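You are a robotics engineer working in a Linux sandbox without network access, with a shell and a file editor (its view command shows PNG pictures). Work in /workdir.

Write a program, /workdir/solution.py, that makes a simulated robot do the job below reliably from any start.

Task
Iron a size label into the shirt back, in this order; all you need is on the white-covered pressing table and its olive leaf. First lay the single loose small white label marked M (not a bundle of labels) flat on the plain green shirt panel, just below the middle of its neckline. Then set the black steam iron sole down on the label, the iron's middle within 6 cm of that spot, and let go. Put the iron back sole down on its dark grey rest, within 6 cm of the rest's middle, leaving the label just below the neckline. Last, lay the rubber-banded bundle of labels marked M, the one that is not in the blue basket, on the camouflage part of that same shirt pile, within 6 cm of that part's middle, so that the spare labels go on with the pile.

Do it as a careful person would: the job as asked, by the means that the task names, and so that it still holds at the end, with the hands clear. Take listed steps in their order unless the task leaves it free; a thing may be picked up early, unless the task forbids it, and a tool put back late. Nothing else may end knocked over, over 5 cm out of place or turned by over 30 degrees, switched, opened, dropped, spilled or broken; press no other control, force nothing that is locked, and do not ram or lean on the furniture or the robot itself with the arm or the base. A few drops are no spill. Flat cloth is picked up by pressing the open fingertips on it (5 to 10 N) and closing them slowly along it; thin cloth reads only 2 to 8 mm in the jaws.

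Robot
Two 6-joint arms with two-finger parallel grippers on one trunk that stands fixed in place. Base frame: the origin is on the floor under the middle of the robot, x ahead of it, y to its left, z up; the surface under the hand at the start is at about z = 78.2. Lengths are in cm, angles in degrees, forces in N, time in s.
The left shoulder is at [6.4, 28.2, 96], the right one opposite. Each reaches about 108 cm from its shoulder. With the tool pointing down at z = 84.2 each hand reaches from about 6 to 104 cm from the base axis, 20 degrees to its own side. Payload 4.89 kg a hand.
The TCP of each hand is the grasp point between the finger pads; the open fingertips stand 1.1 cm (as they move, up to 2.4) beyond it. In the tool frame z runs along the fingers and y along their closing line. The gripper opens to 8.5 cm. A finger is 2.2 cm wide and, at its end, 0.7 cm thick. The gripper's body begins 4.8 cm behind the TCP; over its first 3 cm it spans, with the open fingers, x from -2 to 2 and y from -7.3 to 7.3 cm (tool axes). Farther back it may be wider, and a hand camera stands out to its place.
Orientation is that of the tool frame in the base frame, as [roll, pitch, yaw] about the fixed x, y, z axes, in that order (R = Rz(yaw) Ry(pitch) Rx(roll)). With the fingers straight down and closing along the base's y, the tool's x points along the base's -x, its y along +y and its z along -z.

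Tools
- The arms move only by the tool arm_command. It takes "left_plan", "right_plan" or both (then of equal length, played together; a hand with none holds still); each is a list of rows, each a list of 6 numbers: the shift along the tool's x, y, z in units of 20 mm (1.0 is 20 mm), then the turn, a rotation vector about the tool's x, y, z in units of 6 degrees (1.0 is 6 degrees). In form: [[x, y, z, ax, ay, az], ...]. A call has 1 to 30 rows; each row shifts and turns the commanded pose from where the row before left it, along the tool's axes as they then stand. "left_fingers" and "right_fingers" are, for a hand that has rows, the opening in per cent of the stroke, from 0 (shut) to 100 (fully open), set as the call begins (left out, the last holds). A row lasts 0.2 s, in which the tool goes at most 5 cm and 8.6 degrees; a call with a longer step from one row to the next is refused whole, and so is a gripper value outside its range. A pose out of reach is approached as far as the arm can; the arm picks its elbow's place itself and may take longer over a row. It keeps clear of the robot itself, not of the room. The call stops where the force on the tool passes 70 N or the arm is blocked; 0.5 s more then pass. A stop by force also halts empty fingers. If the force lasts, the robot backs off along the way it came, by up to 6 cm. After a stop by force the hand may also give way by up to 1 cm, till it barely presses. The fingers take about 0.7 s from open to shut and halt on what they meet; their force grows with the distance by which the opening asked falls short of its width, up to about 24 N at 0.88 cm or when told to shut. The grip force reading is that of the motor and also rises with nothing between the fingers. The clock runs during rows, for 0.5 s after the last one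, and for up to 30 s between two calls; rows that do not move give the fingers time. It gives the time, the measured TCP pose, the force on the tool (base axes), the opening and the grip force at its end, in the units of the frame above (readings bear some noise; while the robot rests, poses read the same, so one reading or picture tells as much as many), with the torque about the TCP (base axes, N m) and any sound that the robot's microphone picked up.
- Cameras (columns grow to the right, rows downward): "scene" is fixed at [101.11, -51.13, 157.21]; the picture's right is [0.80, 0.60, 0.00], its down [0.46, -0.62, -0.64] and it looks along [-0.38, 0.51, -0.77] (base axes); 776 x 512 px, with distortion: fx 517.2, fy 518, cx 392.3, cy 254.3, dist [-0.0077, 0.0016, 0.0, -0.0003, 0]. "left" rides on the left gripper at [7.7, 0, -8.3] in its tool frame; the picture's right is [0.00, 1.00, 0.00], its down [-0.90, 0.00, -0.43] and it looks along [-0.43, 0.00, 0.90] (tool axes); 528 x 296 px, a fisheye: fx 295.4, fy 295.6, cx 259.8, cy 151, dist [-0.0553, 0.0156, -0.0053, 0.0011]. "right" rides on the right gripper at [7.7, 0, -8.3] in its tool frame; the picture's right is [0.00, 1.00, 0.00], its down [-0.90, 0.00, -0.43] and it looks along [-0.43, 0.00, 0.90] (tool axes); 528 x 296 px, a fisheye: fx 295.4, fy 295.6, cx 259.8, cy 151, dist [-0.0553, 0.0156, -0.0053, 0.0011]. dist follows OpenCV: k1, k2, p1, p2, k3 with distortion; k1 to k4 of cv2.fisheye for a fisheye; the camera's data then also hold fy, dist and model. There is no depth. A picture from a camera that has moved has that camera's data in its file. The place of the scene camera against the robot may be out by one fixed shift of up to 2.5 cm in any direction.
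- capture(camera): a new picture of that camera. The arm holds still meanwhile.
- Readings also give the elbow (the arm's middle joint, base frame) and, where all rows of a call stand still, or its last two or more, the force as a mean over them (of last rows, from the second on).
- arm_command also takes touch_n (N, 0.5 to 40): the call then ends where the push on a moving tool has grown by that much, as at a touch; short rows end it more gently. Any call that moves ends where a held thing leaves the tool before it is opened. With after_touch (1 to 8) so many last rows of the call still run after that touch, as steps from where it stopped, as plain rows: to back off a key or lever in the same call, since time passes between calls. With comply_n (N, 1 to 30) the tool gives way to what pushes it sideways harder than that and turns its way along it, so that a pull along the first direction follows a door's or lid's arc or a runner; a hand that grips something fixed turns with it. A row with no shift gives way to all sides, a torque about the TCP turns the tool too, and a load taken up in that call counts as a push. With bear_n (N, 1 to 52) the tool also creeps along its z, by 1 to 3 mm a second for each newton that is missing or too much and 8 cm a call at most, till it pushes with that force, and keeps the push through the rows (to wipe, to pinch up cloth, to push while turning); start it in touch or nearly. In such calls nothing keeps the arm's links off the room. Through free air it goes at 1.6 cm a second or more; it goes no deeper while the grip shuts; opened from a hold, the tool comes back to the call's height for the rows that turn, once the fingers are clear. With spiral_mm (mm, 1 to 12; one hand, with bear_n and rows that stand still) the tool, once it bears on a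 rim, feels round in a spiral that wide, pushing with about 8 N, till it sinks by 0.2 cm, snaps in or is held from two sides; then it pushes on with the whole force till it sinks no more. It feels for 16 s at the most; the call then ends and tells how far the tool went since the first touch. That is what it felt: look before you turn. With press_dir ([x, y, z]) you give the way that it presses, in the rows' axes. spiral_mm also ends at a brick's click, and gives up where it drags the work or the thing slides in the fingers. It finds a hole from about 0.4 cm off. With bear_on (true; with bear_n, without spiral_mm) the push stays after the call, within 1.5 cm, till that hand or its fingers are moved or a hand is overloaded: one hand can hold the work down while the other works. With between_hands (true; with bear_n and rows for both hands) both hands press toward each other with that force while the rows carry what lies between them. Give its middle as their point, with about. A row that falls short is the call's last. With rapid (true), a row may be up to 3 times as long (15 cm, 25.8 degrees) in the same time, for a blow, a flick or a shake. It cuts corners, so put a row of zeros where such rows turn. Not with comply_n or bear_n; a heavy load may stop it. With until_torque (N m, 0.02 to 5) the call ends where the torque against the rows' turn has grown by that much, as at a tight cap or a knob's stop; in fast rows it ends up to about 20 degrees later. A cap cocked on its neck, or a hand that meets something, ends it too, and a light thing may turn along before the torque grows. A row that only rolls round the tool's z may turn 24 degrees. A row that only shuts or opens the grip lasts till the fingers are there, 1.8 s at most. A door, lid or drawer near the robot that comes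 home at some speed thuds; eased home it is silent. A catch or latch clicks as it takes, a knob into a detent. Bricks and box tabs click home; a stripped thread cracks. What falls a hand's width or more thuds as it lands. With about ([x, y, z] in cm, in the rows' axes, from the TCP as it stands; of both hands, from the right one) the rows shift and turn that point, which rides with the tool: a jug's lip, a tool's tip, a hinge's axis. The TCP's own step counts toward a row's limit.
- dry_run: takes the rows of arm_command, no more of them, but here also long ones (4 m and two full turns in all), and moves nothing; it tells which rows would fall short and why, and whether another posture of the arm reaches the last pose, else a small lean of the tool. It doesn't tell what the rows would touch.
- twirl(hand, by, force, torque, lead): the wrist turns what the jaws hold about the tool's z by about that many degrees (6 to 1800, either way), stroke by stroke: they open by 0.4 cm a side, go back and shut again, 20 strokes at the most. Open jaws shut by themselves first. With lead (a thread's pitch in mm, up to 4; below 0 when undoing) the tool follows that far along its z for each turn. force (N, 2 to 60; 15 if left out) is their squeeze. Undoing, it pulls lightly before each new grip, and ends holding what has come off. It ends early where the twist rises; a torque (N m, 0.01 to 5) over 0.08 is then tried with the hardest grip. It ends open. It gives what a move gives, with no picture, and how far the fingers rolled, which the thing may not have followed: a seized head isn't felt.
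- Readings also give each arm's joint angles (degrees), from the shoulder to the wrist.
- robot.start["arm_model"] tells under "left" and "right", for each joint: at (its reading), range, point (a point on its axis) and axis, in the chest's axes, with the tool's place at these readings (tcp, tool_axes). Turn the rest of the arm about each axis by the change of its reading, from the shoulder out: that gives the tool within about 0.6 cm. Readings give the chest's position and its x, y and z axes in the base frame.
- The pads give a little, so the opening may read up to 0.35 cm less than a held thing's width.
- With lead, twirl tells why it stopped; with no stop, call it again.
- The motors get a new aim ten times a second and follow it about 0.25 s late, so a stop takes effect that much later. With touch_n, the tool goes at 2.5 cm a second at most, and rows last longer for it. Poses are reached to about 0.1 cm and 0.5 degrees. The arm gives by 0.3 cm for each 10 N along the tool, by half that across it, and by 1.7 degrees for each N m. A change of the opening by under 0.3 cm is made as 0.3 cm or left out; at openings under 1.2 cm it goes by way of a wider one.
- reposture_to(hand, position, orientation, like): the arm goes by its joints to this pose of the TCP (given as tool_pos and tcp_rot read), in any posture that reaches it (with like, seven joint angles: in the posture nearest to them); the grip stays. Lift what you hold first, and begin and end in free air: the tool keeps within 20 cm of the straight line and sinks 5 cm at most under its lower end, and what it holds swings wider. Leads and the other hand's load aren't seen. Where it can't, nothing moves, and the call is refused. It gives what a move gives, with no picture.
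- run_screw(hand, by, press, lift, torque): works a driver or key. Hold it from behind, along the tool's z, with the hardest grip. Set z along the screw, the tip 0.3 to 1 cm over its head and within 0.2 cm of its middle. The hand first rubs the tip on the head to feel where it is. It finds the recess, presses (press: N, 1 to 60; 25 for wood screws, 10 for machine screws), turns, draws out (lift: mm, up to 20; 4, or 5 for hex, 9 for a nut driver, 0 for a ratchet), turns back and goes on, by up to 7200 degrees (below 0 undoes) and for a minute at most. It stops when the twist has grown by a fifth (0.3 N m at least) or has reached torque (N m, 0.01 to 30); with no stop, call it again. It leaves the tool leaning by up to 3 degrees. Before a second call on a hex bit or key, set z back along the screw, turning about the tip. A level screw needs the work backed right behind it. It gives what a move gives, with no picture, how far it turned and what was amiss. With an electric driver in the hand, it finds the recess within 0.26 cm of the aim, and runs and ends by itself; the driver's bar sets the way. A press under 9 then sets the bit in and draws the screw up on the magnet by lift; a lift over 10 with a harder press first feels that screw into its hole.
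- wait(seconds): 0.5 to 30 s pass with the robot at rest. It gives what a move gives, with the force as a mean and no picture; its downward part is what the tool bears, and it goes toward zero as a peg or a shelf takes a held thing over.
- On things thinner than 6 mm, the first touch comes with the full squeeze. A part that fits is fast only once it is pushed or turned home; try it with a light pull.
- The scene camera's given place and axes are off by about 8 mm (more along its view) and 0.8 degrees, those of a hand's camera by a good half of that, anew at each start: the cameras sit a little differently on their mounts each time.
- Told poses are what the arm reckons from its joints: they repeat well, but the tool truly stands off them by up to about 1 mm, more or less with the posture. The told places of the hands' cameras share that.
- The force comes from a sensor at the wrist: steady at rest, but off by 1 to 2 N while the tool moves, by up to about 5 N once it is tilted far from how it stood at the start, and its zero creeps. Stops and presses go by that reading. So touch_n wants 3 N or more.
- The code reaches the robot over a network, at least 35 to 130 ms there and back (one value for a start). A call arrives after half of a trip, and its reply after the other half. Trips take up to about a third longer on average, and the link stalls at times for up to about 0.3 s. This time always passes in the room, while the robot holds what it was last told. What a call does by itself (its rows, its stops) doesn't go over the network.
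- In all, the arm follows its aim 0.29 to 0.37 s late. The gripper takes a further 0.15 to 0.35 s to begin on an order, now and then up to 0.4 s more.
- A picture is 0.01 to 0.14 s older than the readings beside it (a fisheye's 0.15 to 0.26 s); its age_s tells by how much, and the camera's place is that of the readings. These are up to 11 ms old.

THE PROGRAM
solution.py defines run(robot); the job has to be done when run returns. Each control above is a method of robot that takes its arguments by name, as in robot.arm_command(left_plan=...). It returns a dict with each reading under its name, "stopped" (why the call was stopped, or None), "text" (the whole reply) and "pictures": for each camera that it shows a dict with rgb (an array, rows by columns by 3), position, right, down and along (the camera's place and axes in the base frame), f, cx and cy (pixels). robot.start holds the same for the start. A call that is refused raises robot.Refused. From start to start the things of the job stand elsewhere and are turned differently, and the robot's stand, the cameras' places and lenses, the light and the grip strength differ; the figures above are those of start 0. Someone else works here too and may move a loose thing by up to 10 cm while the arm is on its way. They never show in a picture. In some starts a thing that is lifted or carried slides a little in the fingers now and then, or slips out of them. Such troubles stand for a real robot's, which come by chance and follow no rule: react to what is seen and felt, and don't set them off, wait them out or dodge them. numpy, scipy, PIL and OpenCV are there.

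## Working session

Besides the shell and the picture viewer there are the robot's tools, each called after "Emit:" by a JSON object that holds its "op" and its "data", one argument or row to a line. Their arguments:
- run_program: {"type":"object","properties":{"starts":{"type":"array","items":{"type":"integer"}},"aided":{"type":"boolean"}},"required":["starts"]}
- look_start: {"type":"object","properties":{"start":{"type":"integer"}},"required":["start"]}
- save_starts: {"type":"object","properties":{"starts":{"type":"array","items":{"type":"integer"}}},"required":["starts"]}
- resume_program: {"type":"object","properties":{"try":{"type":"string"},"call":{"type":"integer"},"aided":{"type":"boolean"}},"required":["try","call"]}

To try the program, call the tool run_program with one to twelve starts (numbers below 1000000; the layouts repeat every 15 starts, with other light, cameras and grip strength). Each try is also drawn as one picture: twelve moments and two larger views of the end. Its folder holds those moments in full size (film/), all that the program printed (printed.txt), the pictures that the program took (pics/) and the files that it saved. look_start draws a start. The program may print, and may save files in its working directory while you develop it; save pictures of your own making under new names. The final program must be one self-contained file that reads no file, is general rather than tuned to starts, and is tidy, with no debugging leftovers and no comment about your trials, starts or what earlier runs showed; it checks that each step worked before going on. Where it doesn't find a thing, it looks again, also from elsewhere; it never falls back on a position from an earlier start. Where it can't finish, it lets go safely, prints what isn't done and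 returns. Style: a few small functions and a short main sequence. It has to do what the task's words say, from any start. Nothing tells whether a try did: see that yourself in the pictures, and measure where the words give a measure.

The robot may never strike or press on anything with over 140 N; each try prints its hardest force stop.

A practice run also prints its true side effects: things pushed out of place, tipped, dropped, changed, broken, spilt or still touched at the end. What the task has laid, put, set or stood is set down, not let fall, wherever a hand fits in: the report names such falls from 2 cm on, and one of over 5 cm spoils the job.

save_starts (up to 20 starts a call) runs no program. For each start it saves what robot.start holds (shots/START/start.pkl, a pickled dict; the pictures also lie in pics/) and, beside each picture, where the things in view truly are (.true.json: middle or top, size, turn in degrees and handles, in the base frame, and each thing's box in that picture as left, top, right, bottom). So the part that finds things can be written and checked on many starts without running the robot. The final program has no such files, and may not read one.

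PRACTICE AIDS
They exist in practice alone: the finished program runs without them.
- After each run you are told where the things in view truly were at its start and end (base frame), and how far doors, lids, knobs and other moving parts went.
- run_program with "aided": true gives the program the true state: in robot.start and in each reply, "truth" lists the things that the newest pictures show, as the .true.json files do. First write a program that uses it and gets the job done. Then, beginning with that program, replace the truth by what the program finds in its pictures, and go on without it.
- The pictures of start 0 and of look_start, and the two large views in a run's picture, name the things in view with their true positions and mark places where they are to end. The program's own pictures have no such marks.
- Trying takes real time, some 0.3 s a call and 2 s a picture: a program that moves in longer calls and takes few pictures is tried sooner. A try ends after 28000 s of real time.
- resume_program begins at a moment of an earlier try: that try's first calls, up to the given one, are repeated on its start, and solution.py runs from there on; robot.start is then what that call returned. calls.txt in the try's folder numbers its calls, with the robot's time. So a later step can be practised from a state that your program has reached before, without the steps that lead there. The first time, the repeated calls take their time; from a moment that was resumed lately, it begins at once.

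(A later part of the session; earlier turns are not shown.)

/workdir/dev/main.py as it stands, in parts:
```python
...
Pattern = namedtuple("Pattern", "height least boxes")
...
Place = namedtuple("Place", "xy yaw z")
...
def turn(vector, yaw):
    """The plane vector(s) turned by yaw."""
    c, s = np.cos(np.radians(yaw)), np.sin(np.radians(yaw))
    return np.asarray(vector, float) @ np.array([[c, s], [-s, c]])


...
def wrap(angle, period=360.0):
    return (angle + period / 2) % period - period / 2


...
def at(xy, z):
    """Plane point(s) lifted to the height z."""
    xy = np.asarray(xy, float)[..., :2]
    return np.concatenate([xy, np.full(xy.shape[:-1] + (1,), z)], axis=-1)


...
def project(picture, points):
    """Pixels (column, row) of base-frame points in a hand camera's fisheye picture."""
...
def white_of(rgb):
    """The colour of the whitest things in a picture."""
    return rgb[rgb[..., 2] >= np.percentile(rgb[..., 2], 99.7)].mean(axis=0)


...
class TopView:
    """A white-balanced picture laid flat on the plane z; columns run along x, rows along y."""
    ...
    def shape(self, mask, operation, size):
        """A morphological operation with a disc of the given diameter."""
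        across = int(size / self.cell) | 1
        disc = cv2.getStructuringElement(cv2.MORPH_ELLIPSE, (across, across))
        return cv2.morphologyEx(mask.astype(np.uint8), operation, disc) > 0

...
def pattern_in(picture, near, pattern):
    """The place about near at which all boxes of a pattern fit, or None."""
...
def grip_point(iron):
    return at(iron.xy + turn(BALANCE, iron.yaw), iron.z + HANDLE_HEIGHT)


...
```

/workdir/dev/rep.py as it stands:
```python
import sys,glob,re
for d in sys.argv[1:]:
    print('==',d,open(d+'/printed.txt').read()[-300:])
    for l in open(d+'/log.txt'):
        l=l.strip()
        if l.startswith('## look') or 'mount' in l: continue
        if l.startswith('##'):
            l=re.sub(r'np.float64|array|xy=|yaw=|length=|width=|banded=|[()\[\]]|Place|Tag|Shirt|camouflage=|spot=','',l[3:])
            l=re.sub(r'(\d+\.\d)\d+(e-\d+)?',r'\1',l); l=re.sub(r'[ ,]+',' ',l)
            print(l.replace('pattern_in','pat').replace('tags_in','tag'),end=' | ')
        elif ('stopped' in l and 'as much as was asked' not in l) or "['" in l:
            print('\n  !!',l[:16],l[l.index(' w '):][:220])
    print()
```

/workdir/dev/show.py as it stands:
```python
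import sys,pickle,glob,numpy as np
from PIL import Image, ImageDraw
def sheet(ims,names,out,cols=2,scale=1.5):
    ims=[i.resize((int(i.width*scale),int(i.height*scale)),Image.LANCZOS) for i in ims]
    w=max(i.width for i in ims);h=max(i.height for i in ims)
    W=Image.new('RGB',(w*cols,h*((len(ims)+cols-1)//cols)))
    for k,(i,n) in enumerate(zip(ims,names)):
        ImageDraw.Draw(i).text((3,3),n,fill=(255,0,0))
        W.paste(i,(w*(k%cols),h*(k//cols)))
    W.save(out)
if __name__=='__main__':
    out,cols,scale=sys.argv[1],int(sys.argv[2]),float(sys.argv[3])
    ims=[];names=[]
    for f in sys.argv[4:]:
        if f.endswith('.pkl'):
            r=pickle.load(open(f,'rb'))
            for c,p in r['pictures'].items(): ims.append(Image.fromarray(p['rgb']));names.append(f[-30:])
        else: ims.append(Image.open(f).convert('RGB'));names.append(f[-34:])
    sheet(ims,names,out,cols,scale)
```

Emit:
{"op": "run_program", "data": {
  "starts": [105,106,108,112]
}}

```text
start 105: the program ran to its end; ended at 236 s after 162 calls; force stops 0; side effects: none; picture: runs/018_start105/film.png
truly, at the start (base frame, cm): size label middle [38.0, 15.0, 78.0], its own corners [[35.0, 16.2, 78.0], [38.9, 11.9, 78.0], [41.0, 13.8, 78.0], [37.1, 18.1, 78.0]], 100% lying open; panel neck area top [80.0, 26.3, 78.0], turned -90.0 degrees; steam iron middle [81.2, -16.0, 86.3], turned 17.0 degrees; pressing table top [96.0, 40.0, 78.0], turned -90.0 degrees; iron rest middle [81.6, -15.6, 78.6], turned -82.0 degrees; rubber-banded label bundle middle [22.6, -7.7, 78.8], turned -31.0 degrees; shirt back panel middle [67.7, 27.7, 78.0], its own corners [[47.9, 56.2, 78.0], [50.4, -2.3, 78.0], [85.4, 1.4, 78.0], [82.6, 56.3, 78.0]], 100% lying open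; shirt back panel middle [59.0, 25.9, 78.3], its own corners [[49.4, 54.8, 78.3], [50.0, -2.5, 78.2], [53.8, -0.6, 78.4], [61.1, 42.0, 78.5]], 57% lying open; shirt back panel middle [67.3, 26.8, 78.2], its own corners [[48.4, 54.3, 78.2], [49.9, -1.2, 78.2], [84.6, 1.2, 78.2], [77.6, 46.3, 78.3]], 100% lying open; shirt back panel middle [67.9, 26.1, 78.1], its own corners [[49.2, 55.6, 78.1], [50.1, -4.2, 78.0], [85.5, -1.1, 78.0], [83.1, 54.2, 78.1]], 100% lying open; iron heat dial middle [78.7, -12.6, 87.1], turned to 180.0 degrees (shut 0.0, open 240.0); steam button middle [83.5, -9.6, 91.8], slid to -0.0 (shut 0.0, open 0.4); uncut label strip middle [56.6, -35.8, 75.0], its own corners [[26.5, -28.5, 75.0], [25.7, -34.3, 75.0], [86.7, -43.1, 75.0], [87.5, -37.3, 75.0]], 100% lying open; loose paper leaf middle [82.6, -16.5, 78.1], its own corners [[67.4, -8.7, 78.1], [68.6, -26.3, 78.1], [97.7, -24.3, 78.1], [96.6, -6.8, 78.2]], 100% lying open; loose paper leaf middle [82.6, -15.9, 78.1], its own corners [[67.6, -7.2, 78.1], [68.4, -25.9, 78.0], [97.6, -24.7, 78.1], [96.8, -5.9, 78.1]], 100% lying open; loose paper leaf middle [82.6, -15.3, 78.0], its own corners [[67.3, -6.4, 78.1], [68.8, -26.4, 78.0], [97.9, -24.2, 78.0], [96.4, -4.3, 78.0]], 100% lying open
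truly, at the end (base frame, cm): size label middle [80.1, 27.3, 78.3], its own corners [[78.7, 30.1, 78.3], [78.7, 24.4, 78.3], [81.5, 24.5, 78.3], [81.4, 30.2, 78.3]], 100% lying open; panel neck area top [80.0, 26.3, 78.0], turned -90.0 degrees; steam iron middle [81.3, -16.6, 86.3], turned 10.0 degrees; pressing table top [96.0, 40.0, 78.0], turned -90.0 degrees; iron rest middle [82.1, -15.5, 78.6], turned -84.0 degrees; rubber-banded label bundle middle [59.5, 23.4, 79.2], turned -31.0 degrees; iron cord middle [46.8, -65.6, 77.4]; iron plug middle [48.0, -87.7, 97.0], turned 180.0 degrees; looped cloth scrap middle [61.0, 68.7, 78.5]; iron mains switch middle [59.0, -87.3, 96.9], turned to 14.0 degrees (shut -14.0, open 14.0); bundle ticket middle [61.6, 71.9, 78.0], its own corners [[58.1, 73.5, 78.0], [59.1, 69.0, 78.0], [65.1, 70.4, 78.0], [64.1, 74.9, 78.0]], 100% lying open; uncut label strip middle [56.9, -34.3, 75.0], its own corners [[26.4, -29.4, 75.0], [26.0, -35.2, 75.0], [87.5, -39.2, 75.0], [87.9, -33.4, 75.0]], 100% lying open; shirt back panel middle [59.0, 25.9, 78.3], its own corners [[49.4, 54.8, 78.3], [50.0, -2.5, 78.2], [53.8, -0.6, 78.4], [61.1, 42.0, 78.5]], 57% lying open
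truly, parts that move: iron heat dial turns from 0 (shut) to 240 (open) degrees: 180 at the start, 180 to 180 on the way, 180 at the end; steam button slides from 0 (shut) to 4 (open) mm: -0 at the start, -0 to -0 on the way, -0 at the end; binder clip handle turns from 0 (shut) to 36 (open) degrees: -0 at the start, -0 to -0 on the way, -0 at the end; lighter trigger slides from 0 (shut) to 5 (open) mm: -0 at the start, -0 to -0 on the way, -0 at the end; iron mains switch turns from -14 (shut) to 14 (open) degrees: 14 at the start, 14 to 14 on the way, 14 at the end

start 106: the program ran to its end; ended at 272 s after 176 calls; force stops 0; side effects: none; picture: runs/018_start106/film.png
truly, at the start (base frame, cm): size label middle [38.0, 15.0, 78.0], its own corners [[35.0, 16.2, 78.0], [38.9, 11.9, 78.0], [41.0, 13.8, 78.0], [37.1, 18.1, 78.0]], 100% lying open; panel neck area top [80.0, 26.3, 78.0], turned -90.0 degrees; steam iron middle [81.2, -16.0, 86.3], turned 17.0 degrees; pressing table top [96.0, 40.0, 78.0], turned -90.0 degrees; iron rest middle [81.6, -15.6, 78.6], turned -82.0 degrees; rubber-banded label bundle middle [33.2, -0.5, 78.8], turned -158.0 degrees; iron heat dial middle [78.7, -12.5, 87.1], turned to 180.0 degrees (shut 0.0, open 240.0); shirt back panel middle [67.6, 27.7, 78.0], its own corners [[47.9, 56.2, 78.0], [50.4, -2.3, 78.0], [85.4, 1.4, 78.0], [82.6, 56.3, 78.0]], 100% lying open; shirt back panel middle [67.3, 26.8, 78.2], its own corners [[48.4, 54.3, 78.2], [49.9, -1.1, 78.2], [84.6, 1.2, 78.2], [77.6, 46.3, 78.3]], 100% lying open; shirt back panel middle [59.0, 25.9, 78.3], its own corners [[49.4, 54.8, 78.3], [50.0, -2.4, 78.2], [53.8, -0.6, 78.4], [61.1, 42.0, 78.5]], 57% lying open; shirt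 back panel middle [67.9, 26.1, 78.1], its own corners [[49.2, 55.6, 78.1], [50.1, -4.2, 78.0], [85.5, -1.1, 78.0], [83.1, 54.2, 78.1]], 100% lying open; steam button middle [83.5, -9.6, 91.8], slid to -0.0 (shut 0.0, open 0.4); uncut label strip middle [56.6, -35.8, 75.0], its own corners [[26.5, -28.5, 75.0], [25.7, -34.3, 75.0], [86.7, -43.1, 75.0], [87.5, -37.3, 75.0]], 100% lying open; loose paper leaf middle [82.6, -16.5, 78.1], its own corners [[67.4, -8.7, 78.1], [68.6, -26.3, 78.1], [97.8, -24.3, 78.1], [96.6, -6.7, 78.2]], 100% lying open; loose paper leaf middle [82.6, -15.9, 78.1], its own corners [[67.6, -7.1, 78.1], [68.4, -25.9, 78.0], [97.6, -24.7, 78.1], [96.8, -5.9, 78.1]], 100% lying open; loose paper leaf middle [82.6, -15.3, 78.0], its own corners [[67.3, -6.4, 78.1], [68.8, -26.3, 78.0], [97.9, -24.2, 78.0], [96.4, -4.3, 78.0]], 100% lying open
truly, at the end (base frame, cm): size label middle [80.4, 27.1, 78.3], its own corners [[78.8, 29.8, 78.3], [79.2, 24.1, 78.3], [82.0, 24.3, 78.3], [81.6, 30.0, 78.3]], 100% lying open; panel neck area top [80.0, 26.3, 78.0], turned -90.0 degrees; steam iron middle [80.3, -17.3, 86.3], turned 8.0 degrees; pressing table top [96.0, 40.0, 78.0], turned -90.0 degrees; iron rest middle [81.6, -15.7, 78.6], turned -82.0 degrees; rubber-banded label bundle middle [60.1, 23.4, 79.2], turned -159.0 degrees; iron cord middle [47.8, -65.2, 77.3]; iron plug middle [48.0, -87.7, 97.0], turned -180.0 degrees; looped cloth scrap middle [61.0, 68.7, 78.5]; iron mains switch middle [59.0, -87.3, 96.9], turned to 14.0 degrees (shut -14.0, open 14.0); bundle ticket middle [61.6, 72.0, 78.0], its own corners [[58.0, 73.5, 78.0], [59.1, 69.0, 78.0], [65.1, 70.4, 78.0], [64.1, 74.9, 78.0]], 100% lying open; uncut label strip middle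 [57.3, -33.9, 75.0], its own corners [[26.6, -29.6, 75.0], [26.4, -35.3, 75.0], [87.9, -38.2, 75.0], [88.2, -32.4, 75.0]], 100% lying open; water hose middle [82.6, -63.5, 88.0]; shirt back panel middle [59.0, 25.9, 78.3], its own corners [[49.4, 54.8, 78.3], [50.0, -2.4, 78.2], [53.8, -0.6, 78.4], [61.1, 42.0, 78.5]], 57% lying open
truly, parts that move: iron heat dial turns from 0 (shut) to 240 (open) degrees: 180 at the start, 180 to 180 on the way, 180 at the end; steam button slides from 0 (shut) to 4 (open) mm: -0 at the start, -0 to -0 on the way, -0 at the end; binder clip handle turns from 0 (shut) to 36 (open) degrees: -0 at the start, -0 to -0 on the way, -0 at the end; lighter trigger slides from 0 (shut) to 5 (open) mm: -0 at the start, -0 to -0 on the way, -0 at the end; iron mains switch turns from -14 (shut) to 14 (open) degrees: 14 at the start, 14 to 14 on the way, 14 at the end

start 108: the program ran to its end; ended at 226 s after 146 calls; force stops 0; side effects: none; picture: runs/018_start108/film.png
truly, at the start (base frame, cm): size label middle [38.0, 5.0, 78.0], its own corners [[35.0, 6.2, 78.0], [38.9, 1.9, 78.0], [41.0, 3.8, 78.0], [37.1, 8.1, 78.0]], 100% lying open; panel neck area top [80.0, 16.3, 78.0], turned -90.0 degrees; steam iron middle [81.2, -26.0, 86.3], turned 17.0 degrees; pressing table top [96.0, 30.0, 78.0], turned -90.0 degrees; iron rest middle [81.6, -25.6, 78.6], turned -82.0 degrees; rubber-banded label bundle middle [42.1, -7.9, 78.8], turned -13.0 degrees; iron heat dial middle [78.7, -22.6, 87.1], turned to 180.0 degrees (shut 0.0, open 240.0); steam button middle [83.5, -19.6, 91.8], slid to -0.0 (shut 0.0, open 0.4); loose paper leaf middle [82.6, -26.5, 78.1], its own corners [[67.4, -18.7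, 78.1], [68.6, -36.3, 78.1], [97.7, -34.3, 78.1], [96.6, -16.8, 78.2]], 100% lying open; loose paper leaf middle [82.6, -25.9, 78.1], its own corners [[67.6, -17.2, 78.1], [68.4, -35.9, 78.0], [97.6, -34.7, 78.1], [96.8, -15.9, 78.1]], 100% lying open; loose paper leaf middle [82.6, -25.3, 78.0], its own corners [[67.3, -16.4, 78.1], [68.8, -36.4, 78.0], [97.9, -34.2, 78.0], [96.4, -14.3, 78.0]], 100% lying open; loose paper leaf middle [82.6, -24.8, 78.0], its own corners [[67.4, -15.1, 78.0], [68.6, -36.1, 78.0], [97.8, -34.5, 78.0], [96.6, -13.5, 78.0]], 100% lying open; shirt back panel middle [59.0, 15.9, 78.3], its own corners [[49.4, 44.8, 78.3], [50.0, -12.5, 78.2], [53.8, -10.6, 78.4], [61.1, 32.0, 78.5]], 57% lying open; shirt back panel middle [67.3, 16.8, 78.2], its own corners [[48.4, 44.3, 78.2], [49.9, -11.2, 78.2], [84.6, -8.8, 78.2], [77.6, 36.3, 78.3]], 100% lying open; shirt back panel middle [67.7, 17.7, 78.0], its own corners [[47.9, 46.2, 78.0], [50.4, -12.3, 78.0], [85.4, -8.6, 78.0], [82.6, 46.3, 78.0]], 100% lying open; shirt back panel middle [67.9, 16.1, 78.1], its own corners [[49.2, 45.6, 78.1], [50.1, -14.2, 78.0], [85.5, -11.1, 78.0], [83.1, 44.2, 78.1]], 100% lying open
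truly, at the end (base frame, cm): size label middle [80.6, 17.5, 78.3], its own corners [[79.2, 20.4, 78.3], [79.3, 14.6, 78.3], [82.1, 14.6, 78.3], [82.0, 20.4, 78.3]], 100% lying open; panel neck area top [80.0, 16.3, 78.0], turned -90.0 degrees; steam iron middle [80.0, -27.0, 86.3], turned 7.0 degrees; pressing table top [96.0, 30.0, 78.0], turned -90.0 degrees; iron rest middle [81.7, -25.6, 78.6], turned -82.0 degrees; rubber-banded label bundle middle [60.4, 13.2, 79.2], turned -14.0 degrees; looped cloth scrap middle [61.0, 58.7, 78.5]; bundle ticket middle [61.6, 61.9, 78.0], its own corners [[58.1, 63.5, 78.0], [59.1, 59.0, 78.0], [65.1, 60.4, 78.0], [64.1, 64.9, 78.0]], 100% lying open; uncut label strip middle [57.3, -43.8, 75.0], its own corners [[26.7, -39.6, 75.0], [26.4, -45.4, 75.0], [88.0, -48.0, 75.0], [88.2, -42.2, 75.0]], 100% lying open; iron cord middle [48.0, -74.6, 77.3]
truly, parts that move: iron heat dial turns from 0 (shut) to 240 (open) degrees: 180 at the start, 180 to 180 on the way, 180 at the end; steam button slides from 0 (shut) to 4 (open) mm: -0 at the start, -0 to -0 on the way, -0 at the end; binder clip handle turns from 0 (shut) to 36 (open) degrees: -0 at the start, -0 to -0 on the way, -0 at the end; lighter trigger slides from 0 (shut) to 5 (open) mm: -0 at the start, -0 to -0 on the way, -0 at the end

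start 112: the program ran to its end; ended at 217 s after 141 calls; force stops 0; side effects: none; picture: runs/018_start112/film.png
truly, at the start (base frame, cm): size label middle [38.0, 10.0, 78.0], its own corners [[35.0, 11.2, 78.0], [38.9, 6.9, 78.0], [41.0, 8.8, 78.0], [37.1, 13.1, 78.0]], 100% lying open; panel neck area top [80.0, 21.3, 78.0], turned -90.0 degrees; steam iron middle [81.2, -21.0, 86.3], turned 17.0 degrees; pressing table top [96.0, 35.0, 78.0], turned -90.0 degrees; iron rest middle [81.6, -20.6, 78.6], turned -82.0 degrees; rubber-banded label bundle middle [45.1, -15.4, 78.8], turned -177.0 degrees; iron heat dial middle [78.7, -17.6, 87.1], turned to 180.0 degrees (shut 0.0, open 240.0); steam button middle [83.5, -14.6, 91.8], slid to -0.0 (shut 0.0, open 0.4); shirt back panel middle [59.0, 20.9, 78.3], its own corners [[49.4, 49.8, 78.3], [50.0, -7.5, 78.2], [53.8, -5.6, 78.4], [61.1, 37.0, 78.5]], 57% lying open; shirt back panel middle [67.3, 21.8, 78.2], its own corners [[48.4, 49.3, 78.2], [49.9, -6.2, 78.2], [84.6, -3.8, 78.2], [77.6, 41.3, 78.3]], 100% lying open; shirt back panel middle [67.7, 22.7, 78.0], its own corners [[47.9, 51.2, 78.0], [50.4, -7.3, 78.0], [85.4, -3.6, 78.0], [82.6, 51.3, 78.0]], 100% lying open; shirt back panel middle [67.9, 21.1, 78.1], its own corners [[49.2, 50.6, 78.1], [50.1, -9.2, 78.0], [85.5, -6.1, 78.0], [83.1, 49.2, 78.1]], 100% lying open; loose paper leaf middle [82.6, -20.3, 78.0], its own corners [[67.3, -11.4, 78.1], [68.8, -31.4, 78.0], [97.9, -29.2, 78.0], [96.4, -9.3, 78.0]], 100% lying open; loose paper leaf middle [82.6, -19.8, 78.0], its own corners [[67.4, -10.1, 78.0], [68.6, -31.1, 78.0], [97.8, -29.5, 78.0], [96.6, -8.5, 78.0]], 100% lying open; loose paper leaf middle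 [82.6, -20.9, 78.1], its own corners [[67.6, -12.2, 78.1], [68.4, -30.9, 78.0], [97.6, -29.7, 78.1], [96.8, -10.9, 78.1]], 100% lying open; loose paper leaf middle [82.6, -21.5, 78.1], its own corners [[67.4, -13.7, 78.1], [68.6, -31.3, 78.1], [97.7, -29.3, 78.1], [96.6, -11.8, 78.2]], 100% lying open
truly, at the end (base frame, cm): size label middle [79.8, 22.2, 78.4], its own corners [[78.3, 24.9, 78.3], [78.5, 19.3, 78.3], [81.3, 19.4, 78.3], [81.1, 25.1, 78.3]], 100% lying open; panel neck area top [80.0, 21.3, 78.0], turned -90.0 degrees; steam iron middle [80.9, -22.0, 86.3], turned 10.0 degrees; pressing table top [96.0, 35.0, 78.0], turned -90.0 degrees; iron rest middle [81.6, -20.8, 78.6], turned -82.0 degrees; rubber-banded label bundle middle [59.5, 18.2, 79.2], turned -177.0 degrees; iron cord middle [46.6, -64.8, 78.5]; looped cloth scrap middle [61.0, 63.7, 78.5]; bundle ticket middle [61.6, 66.9, 78.0], its own corners [[58.1, 68.5, 78.0], [59.1, 64.0, 78.0], [65.1, 65.4, 78.0], [64.1, 69.9, 78.0]], 100% lying open; uncut label strip middle [57.0, -38.9, 75.0], its own corners [[26.4, -34.5, 75.0], [26.1, -40.3, 75.0], [87.7, -43.3, 75.0], [88.0, -37.5, 75.0]], 100% lying open; iron plug middle [48.0, -92.7, 97.0], turned 180.0 degrees; iron mains switch middle [59.0, -92.3, 96.9], turned to 14.0 degrees (shut -14.0, open 14.0)
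truly, parts that move: iron heat dial turns from 0 (shut) to 240 (open) degrees: 180 at the start, 180 to 180 on the way, 180 at the end; steam button slides from 0 (shut) to 4 (open) mm: -0 at the start, -0 to -0 on the way, -0 at the end; binder clip handle turns from 0 (shut) to 36 (open) degrees: -0 at the start, -0 to -0 on the way, -0 at the end; lighter trigger slides from 0 (shut) to 5 (open) mm: -0 at the start, -0 to -0 on the way, -0 at the end; split ring turns from -85 (shut) to 85 (open) degrees: -20.4 at the start, -20.4 to -20.4 on the way, -20.4 at the end; iron mains switch turns from -14 (shut) to 14 (open) degrees: 14 at the start, 14 to 14 on the way, 14 at the end
```

```bash
cd /workdir && python3 dev/rep.py runs/018_* && awk '$2=="r" && $1+0>76 && $1+0<175' runs/018_start112/log.txt | cut -c1-150 | grep -v ' 8.5 {}' | grep -v 'w 8\.' ; python3 dev/show.py dev/s.png 2 1.2 runs/018_start105/v08.pkl runs/018_start108/v08.pkl runs/018_start112/v09.pkl runs/018_start112/v10.pkl
```

```text
== runs/018_start105 
shirt_in 79.9 27.1 2.2 59.5 23.3 | tag 37.7 14.9 -47.4 5.9 2.9 False | tag 37.7 14.9 -48.3 5.8 2.8 False | carry_label 80.0 27.1 | tag 80.2 27.3 -90.0 5.3 3.1 False | tag 80.0 27.3 -90.0 5.5 2.8 False | pat 78.8 -13.5 17.5 z=79.1 | score 0.8 | pat 78.8 -13.5 17.0 z=79.1 | score 0.8 | least_lean 0 | carry_iron 77.3 28.7 2.9 z=78.2 | pat 76.9 28.7 3.4 z=78.2 | score 0.8 | pat 81.9 -15.8 8.5 z=79.1 | score 0.9 | find_rest 81.9 -15.8 8.5 z=79.1 | least_lean 0 | carry_iron 79.0 -14.7 9.4 z=79.1 | pat 82.6 -15.5 4.5 z=79.1 | score 0.7 | find_rest 82.6 -15.5 4.5 z=79.1 | pat 79.1 -13.7 9.4 z=79.1 | score 0.7 | shirt_in 80. 27.1 2.2 59.5 23.3 | tag 79.9 27.3 -90.0 5.7 2.7 False | tag 23.0 -8.2 -32.2 6.1 2.9 True | tag 22.4 -7.7 -30.0 6.0 2.9 True | 
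  !! 199.6 r 13 None   w 2.04 0.1 stopped in row 6 (right hand): the held thing left the tool; the commanded pose is now the measured one
carry_bundle 31. 6.0 | tag 26.1 -2.2 -30.4 6.1 3.1 True | tag 25.8 -2.4 -30.9 6.1 3.2 True | carry_bundle 59.5 23.3 | tag 59.6 23.0 -30.2 5.9 3.2 True | 
== runs/018_start106 
shirt_in 80.2 27.2 2.8 59.6 23.4 | tag 37.9 15.1 -48.3 5.9 3.0 False | tag 37.8 14.9 -48.5 5.8 2.9 False | carry_label 80.2 27.2 | tag 80.5 27.0 -86.4 5.5 3.0 False | tag 80.4 27.1 -86.3 5.7 2.9 False | pat 78.5 -13.4 16.5 z=79.1 | score 0.8 | pat 78.4 -13.5 16.0 z=79.1 | score 0.8 | least_lean 0 | carry_iron 77.7 28.5 3.9 z=78.2 | pat 77.9 28.7 4.4 z=78.2 | score 0.8 | pat 81.0 -15.8 7.5 z=79.1 | score 0.9 | find_rest 81.0 -15.8 7.5 z=79.1 | least_lean 0 | 
  !! 147.2 r 7 None {  w 0.0 29.3 stopped in row 7 (right hand): the held thing left the tool; the commanded pose is now the measured one
carry_iron 77.9 28.6 4.6 z=79.1 | pat 81.1 -15.8 8.0 z=79.1 | score 0.9 | find_rest 81.1 -15.8 8.0 z=79.1 | pat 76.8 31.1 23.1 z=78.2 | score 0.7 | least_lean 15 | carry_iron 78.2 -14.4 8.7 z=79.1 | pat 81.3 -15.8 7.5 z=79.1 | score 0.7 | find_rest 81.3 -15.8 7.5 z=79.1 | pat 77.9 -14.4 6.7 z=79.1 | score 0.7 | shirt_in 80.2 27.1 2.8 59.6 23.3 | tag 80.4 27.0 -86.2 5.7 2.8 False | tag 33.1 -0.7 20.5 5.8 3.0 True | tag 32.9 -0.6 20.7 6.1 2.9 True | carry_bundle 59.7 23.3 | tag 60.0 23.4 20.2 5.9 3.0 True | 
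== runs/018_start108 
shirt_in 80.5 17.5 1.9 59.9 13.3 | tag 38.1 5.1 -47.7 5.9 2.9 False | tag 37.9 5.0 -48.0 5.8 2.8 False | carry_label 80.5 17.5  | tag 80.7 17.5 -88.5 5.6 3.0 False | tag 80.7 17.5 -90.0 5.6 2.9 False | pat 78.3 -23.7 17.5 z=79.1 | score 0.7 | pat 78.3 -23.5 16.0 z=79.1 | score 0.8 | least_lean 0 | carry_iron 77.8 19. 3.6 z=78.2 | pat 78.1 19.5 7.6 z=78.2 | score 0.8 | pat 81.0 -25.9 7.5 z=79.1 | score 0.9 | find_rest 81.0 -25.9 7.5 z=79.1 | least_lean 0 | carry_iron 78.0 -24.7 7.6 z=79.1 | pat 81.1 -25.7 7.0 z=79.1 | score 0.8 | find_rest 81.1 -25.7 7.0 z=79.1 | pat 77.6 -24.1 6.6 z=79.1 | score 0.8 | shirt_in 80.5 17.5 1.9 59.9 13.3 | tag 80.6 17.5 -88.8 5.7 2.8 False | tag 41.6 -8.2 -14.0 5.9 3.2 True | tag 41.6 -7.9 -13.4 6.1 2.9 True | carry_bundle 60.0 13.2 | tag 60.2 13.0 -14.0 6.0 3.1 True | 
== runs/018_start112 
shirt_in 79.7 22.5 2.6 59.3 18.2 | tag 37.6 10.0 -47.2 5.9 2.9 False | tag 37.7 9.7 -47.4 5.9 3.0 False | carry_label 79.7 22.4 | tag 80.1 22.2 -88.2 5.3 3.0 False | tag 79.8 22.2 -90.0 5.7 2.9 False | pat 78.6 -18.6 17.0 z=79.1 | score 0.7 | least_lean 0 | carry_iron 76.8 23.5 3.4 z=78.2 | pat 76.5 23.7 4.4 z=78.2 | score 0.8 | pat 81.4 -20.8 8.0 z=79.1 | score 0.9 | find_rest 81.4 -20.8 8.0 z=79.1 | least_lean 0 | carry_iron 78.3 -19.4 9.7 z=79.1 | pat 81.7 -20.8 7.5 z=79.1 | score 0.7 | find_rest 81.7 -20.8 7.5 z=79.1 | pat 78.4 -19.2 9.2 z=79.1 | score 0.7 | shirt_in 79.6 22.4 2.4 59.2 18.2 | tag 79.6 22.1 -87.7 5.7 2.8 False | tag 45.1 -15.3 2.3 5.9 2.9 True | tag 44.9 -15.4 2.4 5.8 2.8 True | carry_bundle 59.3 18.2 | tag 59.5 18.1 2.1 5.9 2.9 True | 
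80.3 r 7 None {'touch_n': 6} [77.4, -19.15, 91.84] [134.9, 0.0, -163.1] F [0.9, -1.1, -1.2] T [0.25, 0.1, 0.07] w 6.53 0.0  
83.0 r 5 0 {} [77.4, -19.14, 91.88] [134.9, 0.0, -163.1] F [0.6, 0.6, 0.1] T [0.29, 0.05, 0.07] w 3.2 42.1  
85.5 r 5 None {} [77.44, -19.19, 94.05] [134.7, -0.1, -163.1] F [0.9, -1.3, -23.0] T [0.41, 0.17, 0.04] w 3.2 41.3  
90.7 r 22 None {} [75.6, 23.57, 93.93] [135.3, 0.1, -176.7] F [2.1, -4.0, -23.8] T [0.35, 0.01, 0.42] w 3.2 41.9  
94.1 r 20 None {'touch_n': 12} [75.6, 23.54, 91.02] [134.9, 0.1, -176.7] F [1.0, -0.4, -16.8] T [0.34, 0.05, 0.25] w 3.2 41.6 stopped in row 14 (right
95.2 r 2 None {} [75.57, 23.59, 91.04] [135.3, 0.2, -176.8] F [2.5, -1.4, -19.8] T [0.47, 0.0, 0.33] w 3.2 41.9  
96.2 r 2 None {} [75.56, 23.53, 90.99] [135.1, 0.3, -176.8] F [1.3, -0.7, -7.3] T [0.54, 0.03, 0.29] w 3.2 41.4  
97.3 r 2 None {} [75.56, 23.51, 90.99] [135.1, 0.3, -176.9] F [1.6, 0.5, -5.1] T [0.63, -0.02, 0.28] w 3.2 42.0  
98.2 r 1 None {} [75.56, 23.52, 90.97] [135.1, 0.3, -176.9] F [1.0, -0.5, -1.3] T [0.6, 0.01, 0.29] w 3.2 41.9  
99.3 r 2 None {} [75.57, 23.49, 90.98] [135.3, 0.4, -176.9] F [1.5, 0.0, 1.5] T [0.7, -0.06, 0.32] w 3.2 41.7  
103.7 r 5 6.5 {} [75.58, 23.38, 90.97] [135.1, 0.4, -177.1] F [0.2, -0.8, -2.4] T [0.33, 0.02, 0.03] w 6.55 0.1  
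105.0 r 3 None {} [75.97, 15.15, 98.77] [135.3, 0.2, -177.4] F [1.0, -0.1, -2.7] T [0.3, 0.1, 0.09] w 6.53 0.1  
105.9 r 1 None {} [76.0, 15.15, 101.99] [135.4, 0.1, -177.3] F [0.3, -0.3, -2.3] T [0.27, 0.03, 0.01] w 6.53 0.2  
126.9 r 11 6.5 {} [75.93, 17.21, 97.31] [135.1, -0.1, -175.5] F [1.1, -1.1, -1.7] T [0.3, 0.12, 0.1] w 6.53 0.0  
128.0 r 2 None {} [75.93, 17.2, 97.28] [134.9, 0.0, -175.5] F [0.6, -0.5, -1.8] T [0.26, 0.09, 0.06] w 6.53 0.1  
132.4 r 6 None {'touch_n': 6} [75.36, 23.52, 90.96] [135.0, 0.0, -175.5] F [0.8, -0.6, -2.0] T [0.28, 0.09, 0.07] w 6.53 0.2  
134.7 r 5 0 {} [75.36, 23.47, 90.93] [135.0, 0.0, -175.5] F [1.0, -2.8, -1.6] T [0.24, 0.1, 0.12] w 3.2 42.0  
136.8 r 7 None {} [75.37, 23.41, 93.91] [135.0, -0.2, -175.1] F [1.5, -2.5, -24.6] T [0.32, 0.09, 0.37] w 3.2 41.9  
139.9 r 12 None {} [54.23, 14.07, 94.18] [135.0, 0.5, 178.0] F [2.3, 0.2, -23.6] T [0.26, 0.0, 0.44] w 3.2 42.2  
144.4 r 19 None {} [59.02, -22.14, 94.05] [135.1, -0.4, 177.1] F [0.2, 0.6, -22.2] T [0.21, 0.2, 0.02] w 3.2 42.1  
147.9 r 10 None {} [77.24, -19.72, 94.29] [135.0, 0.3, -171.7] F [0.9, -0.9, -22.1] T [0.23, 0.25, 0.03] w 3.2 41.2  
150.7 r 20 None {'touch_n': 12} [77.16, -19.75, 92.04] [134.8, 1.1, -171.4] F [0.5, -0.1, -20.3] T [0.22, 0.13, 0.12] w 3.2 41.8 stopped in row 11 (ri
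151.8 r 2 None {} [77.21, -19.77, 92.06] [134.7, 0.9, -171.5] F [1.3, 0.3, -18.3] T [0.37, -0.27, 0.24] w 3.2 41.9  
152.9 r 2 None {} [77.1, -19.68, 91.93] [135.0, 1.1, -171.3] F [-2.8, 1.9, -10.2] T [0.17, -0.32, 0.21] w 3.2 41.7  
154.0 r 2 None {} [77.1, -19.68, 91.92] [135.0, 1.1, -171.3] F [-2.6, 1.9, -10.4] T [0.18, -0.31, 0.23] w 3.2 42.1  
155.1 r 2 None {} [77.1, -19.66, 91.9] [135.0, 1.1, -171.3] F [-4.2, 3.7, -3.7] T [0.09, -0.22, 0.25] w 3.2 41.9  
156.1 r 2 None {} [77.1, -19.66, 91.89] [135.0, 1.1, -171.3] F [-4.3, 3.8, -4.0] T [0.1, -0.23, 0.24] w 3.2 41.7  
160.3 r 5 6.5 {} [77.07, -19.62, 91.84] [134.9, 0.4, -171.6] F [0.8, -0.5, -2.3] T [0.31, 0.1, 0.07] w 6.53 0.0  
161.6 r 3 None {} [78.35, -28.14, 99.6] [134.9, 0.4, -171.7] F [0.6, -0.7, -2.5] T [0.34, 0.08, 0.06] w 6.53 0.1  
```

View /workdir/dev/s.png

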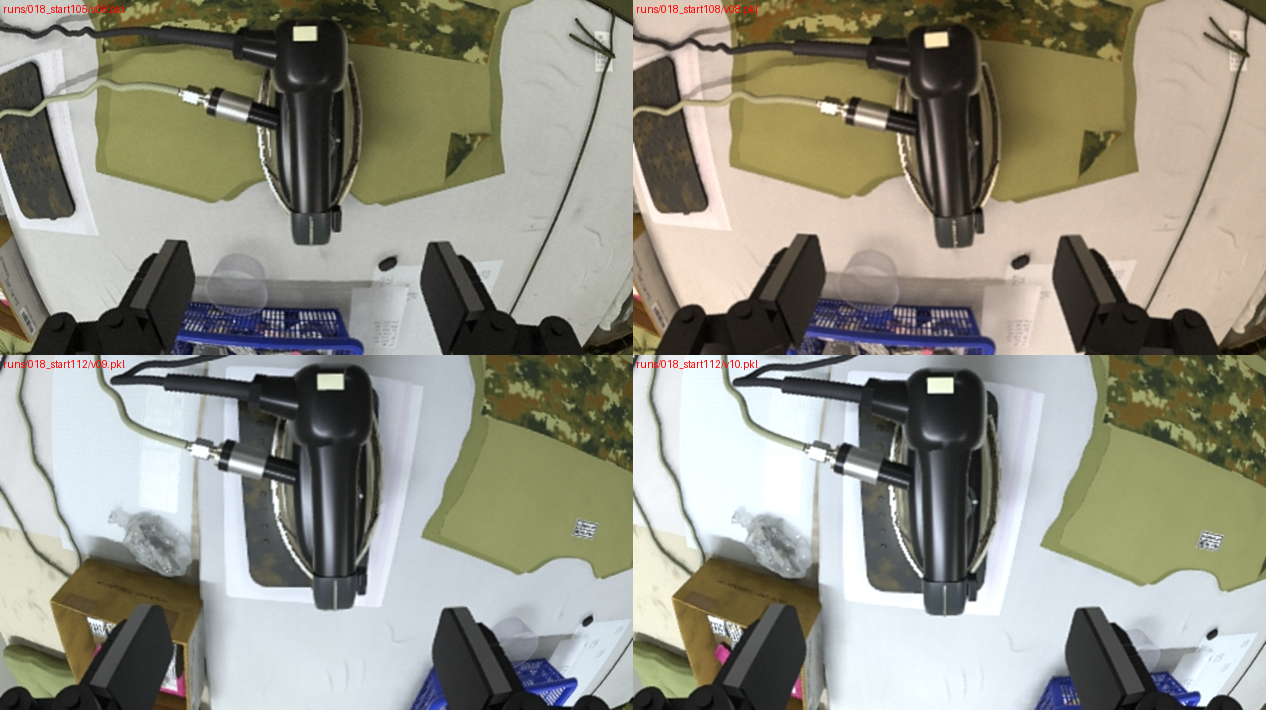

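```bash
cd /workdir && cat > dev/irons.py <<'E'
import sys,glob,pickle,re,numpy as np,cv2
sys.path.insert(0,'dev')
import main as M
def views():
    out=[]
    for d in sorted(glob.glob('runs/01[348]_*')+glob.glob('runs/0[2-9]?_*')):
        if d.endswith('014_start112'): continue
        try: L=open(d+'/log.txt').read().split('\n')
        except FileNotFoundError: continue
        for i,l in enumerate(L):
            m=re.match(r'## pattern_in Place\(xy=array\(\[(.*?),(.*?)\]\), yaw=(?:np.float64\()?([-\d.e]+)\)?, z=([\d.]+)',l)
            if m and not L[i+2].startswith('## find_rest') and float(L[i+1].split()[-1])>.7:
                n=int(L[i-1].split()[-1]); p=list(pickle.load(open(f'{d}/v{n:02d}.pkl','rb'))['pictures'].values())[0]
                p.setdefault('white',M.white_of(p['rgb']))
                out.append((f'{d[5:]}/{n}',p,M.Place(np.array([float(m[1]),float(m[2])]),float(m[3]),float(m[4]))))
    return out
def flat(p,pl,cell=0.05,reach=14):
    v=M.TopView(p,pl.xy,reach,pl.z+M.HANDLE_HEIGHT,cell); mid=len(v.green)//2
    return cv2.warpAffine(v.green,cv2.getRotationMatrix2D((mid,mid),pl.yaw,1.0),v.green.shape)
if __name__=='__main__':
    from PIL import Image
    V=views(); A=np.array([flat(p,pl) for _,p,pl in V]); print(A.shape)
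    T=[np.clip(np.percentile(A,q,axis=0),0,1)[100:420]**.7 for q in (10,50,90)]
    im=(np.dstack([np.vstack(T)]*3)*255).astype(np.uint8)
    for k in range(3):
        for x in range(-13,14):
            for y in range(-8,7): im[k*320+180+y*20,280+x*20]=(255,0,0) if x%5 or y%5 else (0,255,255)
    Image.fromarray(im).resize((841,1440),Image.NEAREST).save('dev/s.png')
E
python3 dev/irons.py
```

```text
(79, 561, 561)
```

View /workdir/dev/s.png

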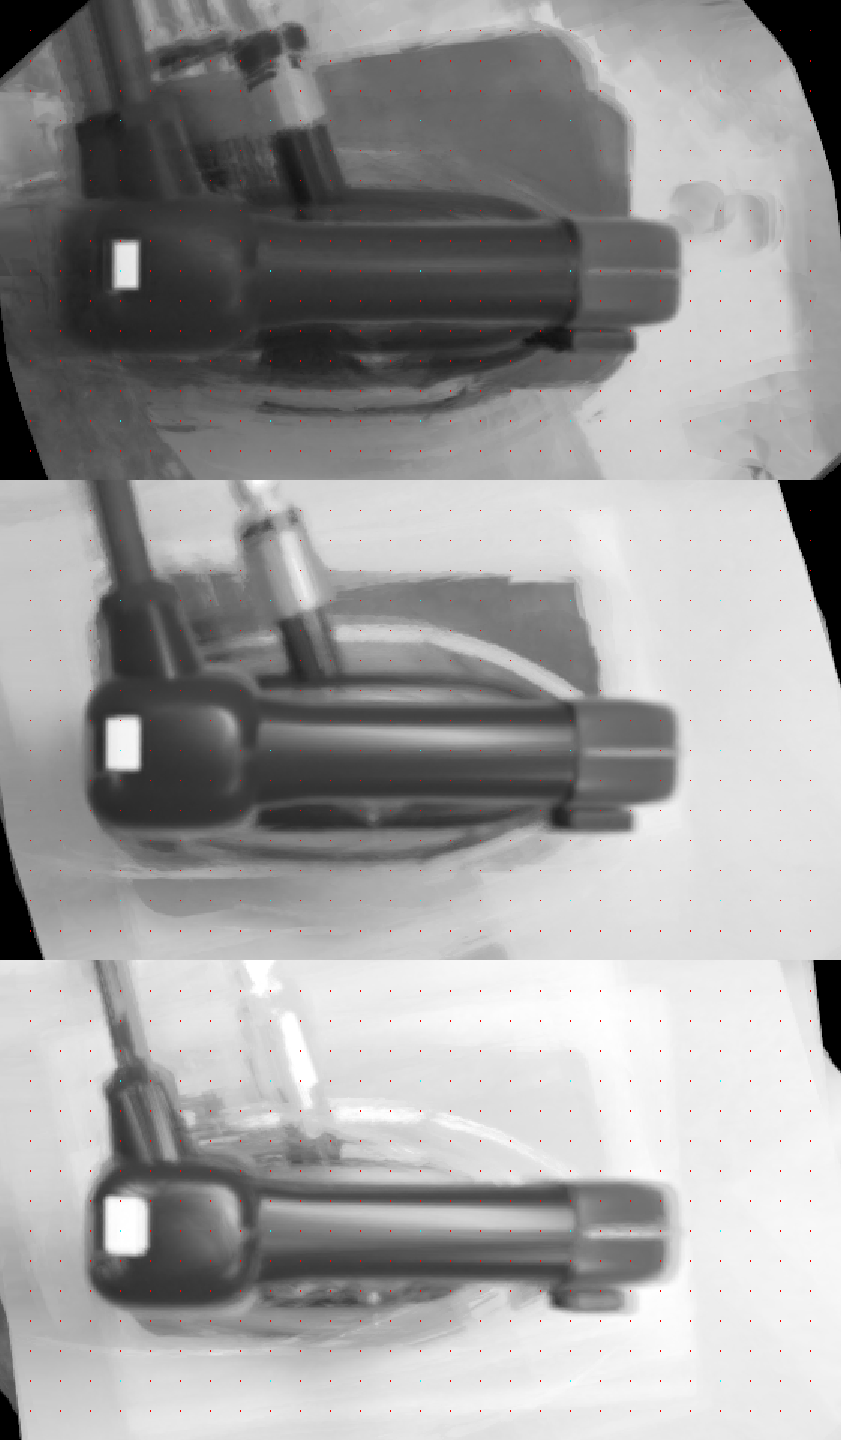

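```bash
cd /workdir && cat > dev/d9.py <<'E'
from irons import *
from multiprocessing import Pool
np.set_printoptions(precision=2,suppress=True,sign=' ')
ST=[(1,-10.3,-9.5,-0.9,0.5),(-1,-11.0,-10.6,-1.0,0.6),(-1,-9.1,-8.0,-1.2,0.8),(-1,-10.4,-9.0,-2.0,-1.3),(-1,-10.4,-9.0,0.9,2.0)]
H=[(-1,-5.0,8.0,0.4,1.4)]
P={'a':ST+H+[(1,-5.2,-4.0,-6.6,-5.2),(-1,-4.2,-3.2,-4.2,-2.6)],
   'b':ST+H+[(1,-5.0,-4.0,-6.2,-5.2),(-1,-4.3,-3.3,-4.2,-3.2),(-1,-9.8,-8.4,-5.0,-2.6)],
   'c':[(1,-10.4,-9.4,-1.0,0.6),(-1,-10.9,-10.55,-1.1,0.7),(-1,-9.25,-8.9,-1.1,0.7),(-1,-10.5,-9.3,-1.55,-1.2),(-1,-10.5,-9.3,0.8,1.15)]+H}
def dark(p,pl):
    im=p['rgb'].copy(); keep=np.zeros(im.shape[:2],np.uint8)
    for poly in ([(-11.2,-2.7),(-5.4,-2.7),(-5.4,2.7),(-11.2,2.7)],[(-6,-1.8),(8.5,-1.8),(8.5,1.8),(-6,1.8)],[(-6,-4.3),(1,-4.3),(5,-2),(5,2),(1,4),(-6,4)],[(-5,-2),(-6.6,-8),(-4,-8.6),(-2.2,-2)]):
        cv2.fillPoly(keep,[M.project(p,M.at(pl.xy+M.turn(poly,pl.yaw),pl.z+12.6)).astype(np.int32)],1)
    im[keep==0]=(p['white']*.22).astype(np.uint8); return dict(p,rgb=im)
def one(a):
    n,p,pl=a; o=[]
    cam=M.turn(p['position'][:2]-pl.xy,-pl.yaw)
    for k,b in P.items():
      for q in (p,dark(p,pl)):
        best=[]; f=M.fit_pattern
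        def g(*a):
            r=f(*a); best.append(r[0]); return r
        M.fit_pattern=g
        r=M.pattern_in(q,pl._replace(xy=pl.xy+(2,-3),yaw=pl.yaw-9),M.Pattern(12.6,-9,b)); M.fit_pattern=f
        e=M.turn(M.grip_point(r)[:2]-M.grip_point(pl)[:2],-pl.yaw); o.append([*e,M.wrap(r.yaw-pl.yaw),max(best[-13:])])
    return n,cam,np.array(o)
if __name__=='__main__':
    R=Pool(4).map(one,views())
    near=np.array([abs(c[0]+10.7)<3.5 and abs(c[1])<3.2 for _,c,_ in R]); E=np.array([o for *_,o in R]); print(near.sum(),len(R))
    for i,k in enumerate(P):
      for j in (0,1):
        e=E[near,2*i+j]; print(k,j,'med',np.median(e,0),'5%',np.percentile(e,5,axis=0),'95%',np.percentile(e,95,axis=0),'max',abs(e).max(0)[:3],'minscore %.2f'%e[:,3].min(),'| far: max',abs(E[~near,2*i+j]).max(0)[:3],'%.2f'%E[~near,2*i+j,3].min())
E
nproc; time OMP_NUM_THREADS=1 python3 dev/d9.py
```

```text
2
44 79
a 0 med [ 0.01  0.15  1.75  0.79] 5% [ -1.    -3.88 -27.93   0.71] 95% [ 0.34  0.6   5.93  0.89] max [  1.09   4.09  28.5 ] minscore 0.67 | far: max [  0.47   2.77  19.  ] 0.36
a 1 med [ 0.04  0.52  5.    0.77] 5% [-0.03  0.24  2.5   0.67] 95% [ 0.28  0.72  6.93  0.89] max [ 0.35  0.75  7.  ] minscore 0.65 | far: max [  2.03   3.76  27.  ] 0.63
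b 0 med [ 0.06  0.48  5.    0.81] 5% [-0.02 -0.04  1.    0.73] 95% [ 0.35  0.67  6.5   0.89] max [  0.42   1.93  15.  ] minscore 0.70 | far: max [ 12.62   1.71  44.5 ] 0.45
b 1 med [ 0.06  0.54  5.    0.83] 5% [-0.03  0.03  1.07  0.73] 95% [ 0.35  0.71  7.    0.91] max [ 0.42  0.8   7.  ] minscore 0.71 | far: max [  0.88   3.67  26.  ] 0.67
c 0 med [-0.01  0.12  0.5   0.98] 5% [-0.07 -0.15 -0.93  0.96] 95% [ 0.26  0.26  2.    0.99] max [ 0.41  0.35  2.  ] minscore 0.95 | far: max [ 0.3   1.31  8.  ] 0.70
c 1 med [-0.01  0.17  1.    0.98] 5% [-0.12 -0.14 -0.5   0.96] 95% [ 0.26  0.67  4.43  0.99] max [  0.38   2.35  16.  ] minscore 0.89 | far: max [ 17.97   3.6   23.5 ] 0.72
real	1m5.567s
user	1m59.403s
sys	0m7.655s
```

```bash
cd /workdir && python3 - <<'E'
s=open('dev/d9.py').read()
i=s.index("P={"); j=s.index("def dark")
s=s[:i]+'''T=[(1,-10.4,-9.4,-1.0,0.6),(-1,-10.9,-10.55,-1.1,0.7),(-1,-9.25,-8.9,-1.1,0.7),(-1,-10.5,-9.3,-1.55,-1.2),(-1,-10.5,-9.3,0.8,1.15)]
T2=[(1,-10.4,-9.4,-1.0,0.6),(-1,-11.0,-10.6,-1.1,0.7),(-1,-9.2,-8.8,-1.1,0.7),(-1,-10.5,-9.3,-1.6,-1.2),(-1,-10.5,-9.3,0.8,1.2)]
P={'d':T2+H+[(1,-4.6,-3.8,-5.9,-5.1)],
   'e':T2+H+[(1,-4.6,-3.8,-5.9,-5.1),(-1,-4.0,-3.2,-3.8,-3.0)],
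   'f':T2+H+[(1,-4.5,-3.9,-5.8,-5.2),(-1,-4.0,-3.2,-3.8,-3.0),(-1,-9.6,-8.6,-5.0,-2.6)],
   'g':T2+H}
'''+s[j:]
open('dev/d9.py','w').write(s)
E
time OMP_NUM_THREADS=1 python3 dev/d9.py
```

```text
44 79
d 0 med [ 0.05  0.3   2.    0.88] 5% [ -0.58  -3.07 -20.5    0.76] 95% [ 0.33  0.48  4.    0.94] max [  1.08   4.24  29.  ] minscore 0.75 | far: max [  2.83   2.13  12.5 ] 0.50
d 1 med [ 0.06  0.35  2.75  0.88] 5% [-0.03 -0.17 -1.43  0.75] 95% [ 0.33  0.49  4.    0.94] max [ 0.39  0.52  4.5 ] minscore 0.71 | far: max [  0.64   3.4   22.5 ] 0.73
e 0 med [ 0.04  0.3   2.    0.88] 5% [ -0.59  -3.07 -20.93   0.76] 95% [ 0.33  0.49  4.    0.94] max [  0.98   4.06  27.5 ] minscore 0.76 | far: max [  2.83   2.13  12.5 ] 0.27
e 1 med [ 0.06  0.35  3.    0.88] 5% [-0.04 -0.17 -1.43  0.76] 95% [ 0.33  0.49  4.    0.94] max [ 0.39  0.55  4.5 ] minscore 0.72 | far: max [  0.64   3.5   24.  ] 0.58
f 0 med [ 0.02  0.35  2.5   0.91] 5% [-0.06 -0.28 -2.    0.81] 95% [ 0.31  0.57  4.5   0.95] max [  0.39   2.65  18.5 ] minscore 0.64 | far: max [  0.31   1.67  12.  ] 0.29
f 1 med [ 0.01  0.48  3.5   0.93] 5% [-0.13 -0.36 -1.93  0.81] 95% [ 0.31  0.62  4.5   0.97] max [  0.41   3.28  19.5 ] minscore 0.71 | far: max [  0.67   3.55  24.  ] 0.60
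g 0 med [ 0.    0.07  0.5   0.98] 5% [-0.07 -0.18 -1.    0.96] 95% [ 0.26  0.25  2.    0.99] max [ 0.37  0.67  4.5 ] minscore 0.95 | far: max [ 0.33  1.3   9.5 ] 0.73
g 1 med [-0.01  0.17  1.    0.99] 5% [-0.09 -0.14 -0.5   0.96] 95% [ 0.26  0.41  2.93  0.99] max [  0.38   2.35  16.  ] minscore 0.90 | far: max [  0.71   3.67  24.5 ] 0.77
real	1m25.448s
user	2m34.465s
sys	0m8.923s
```

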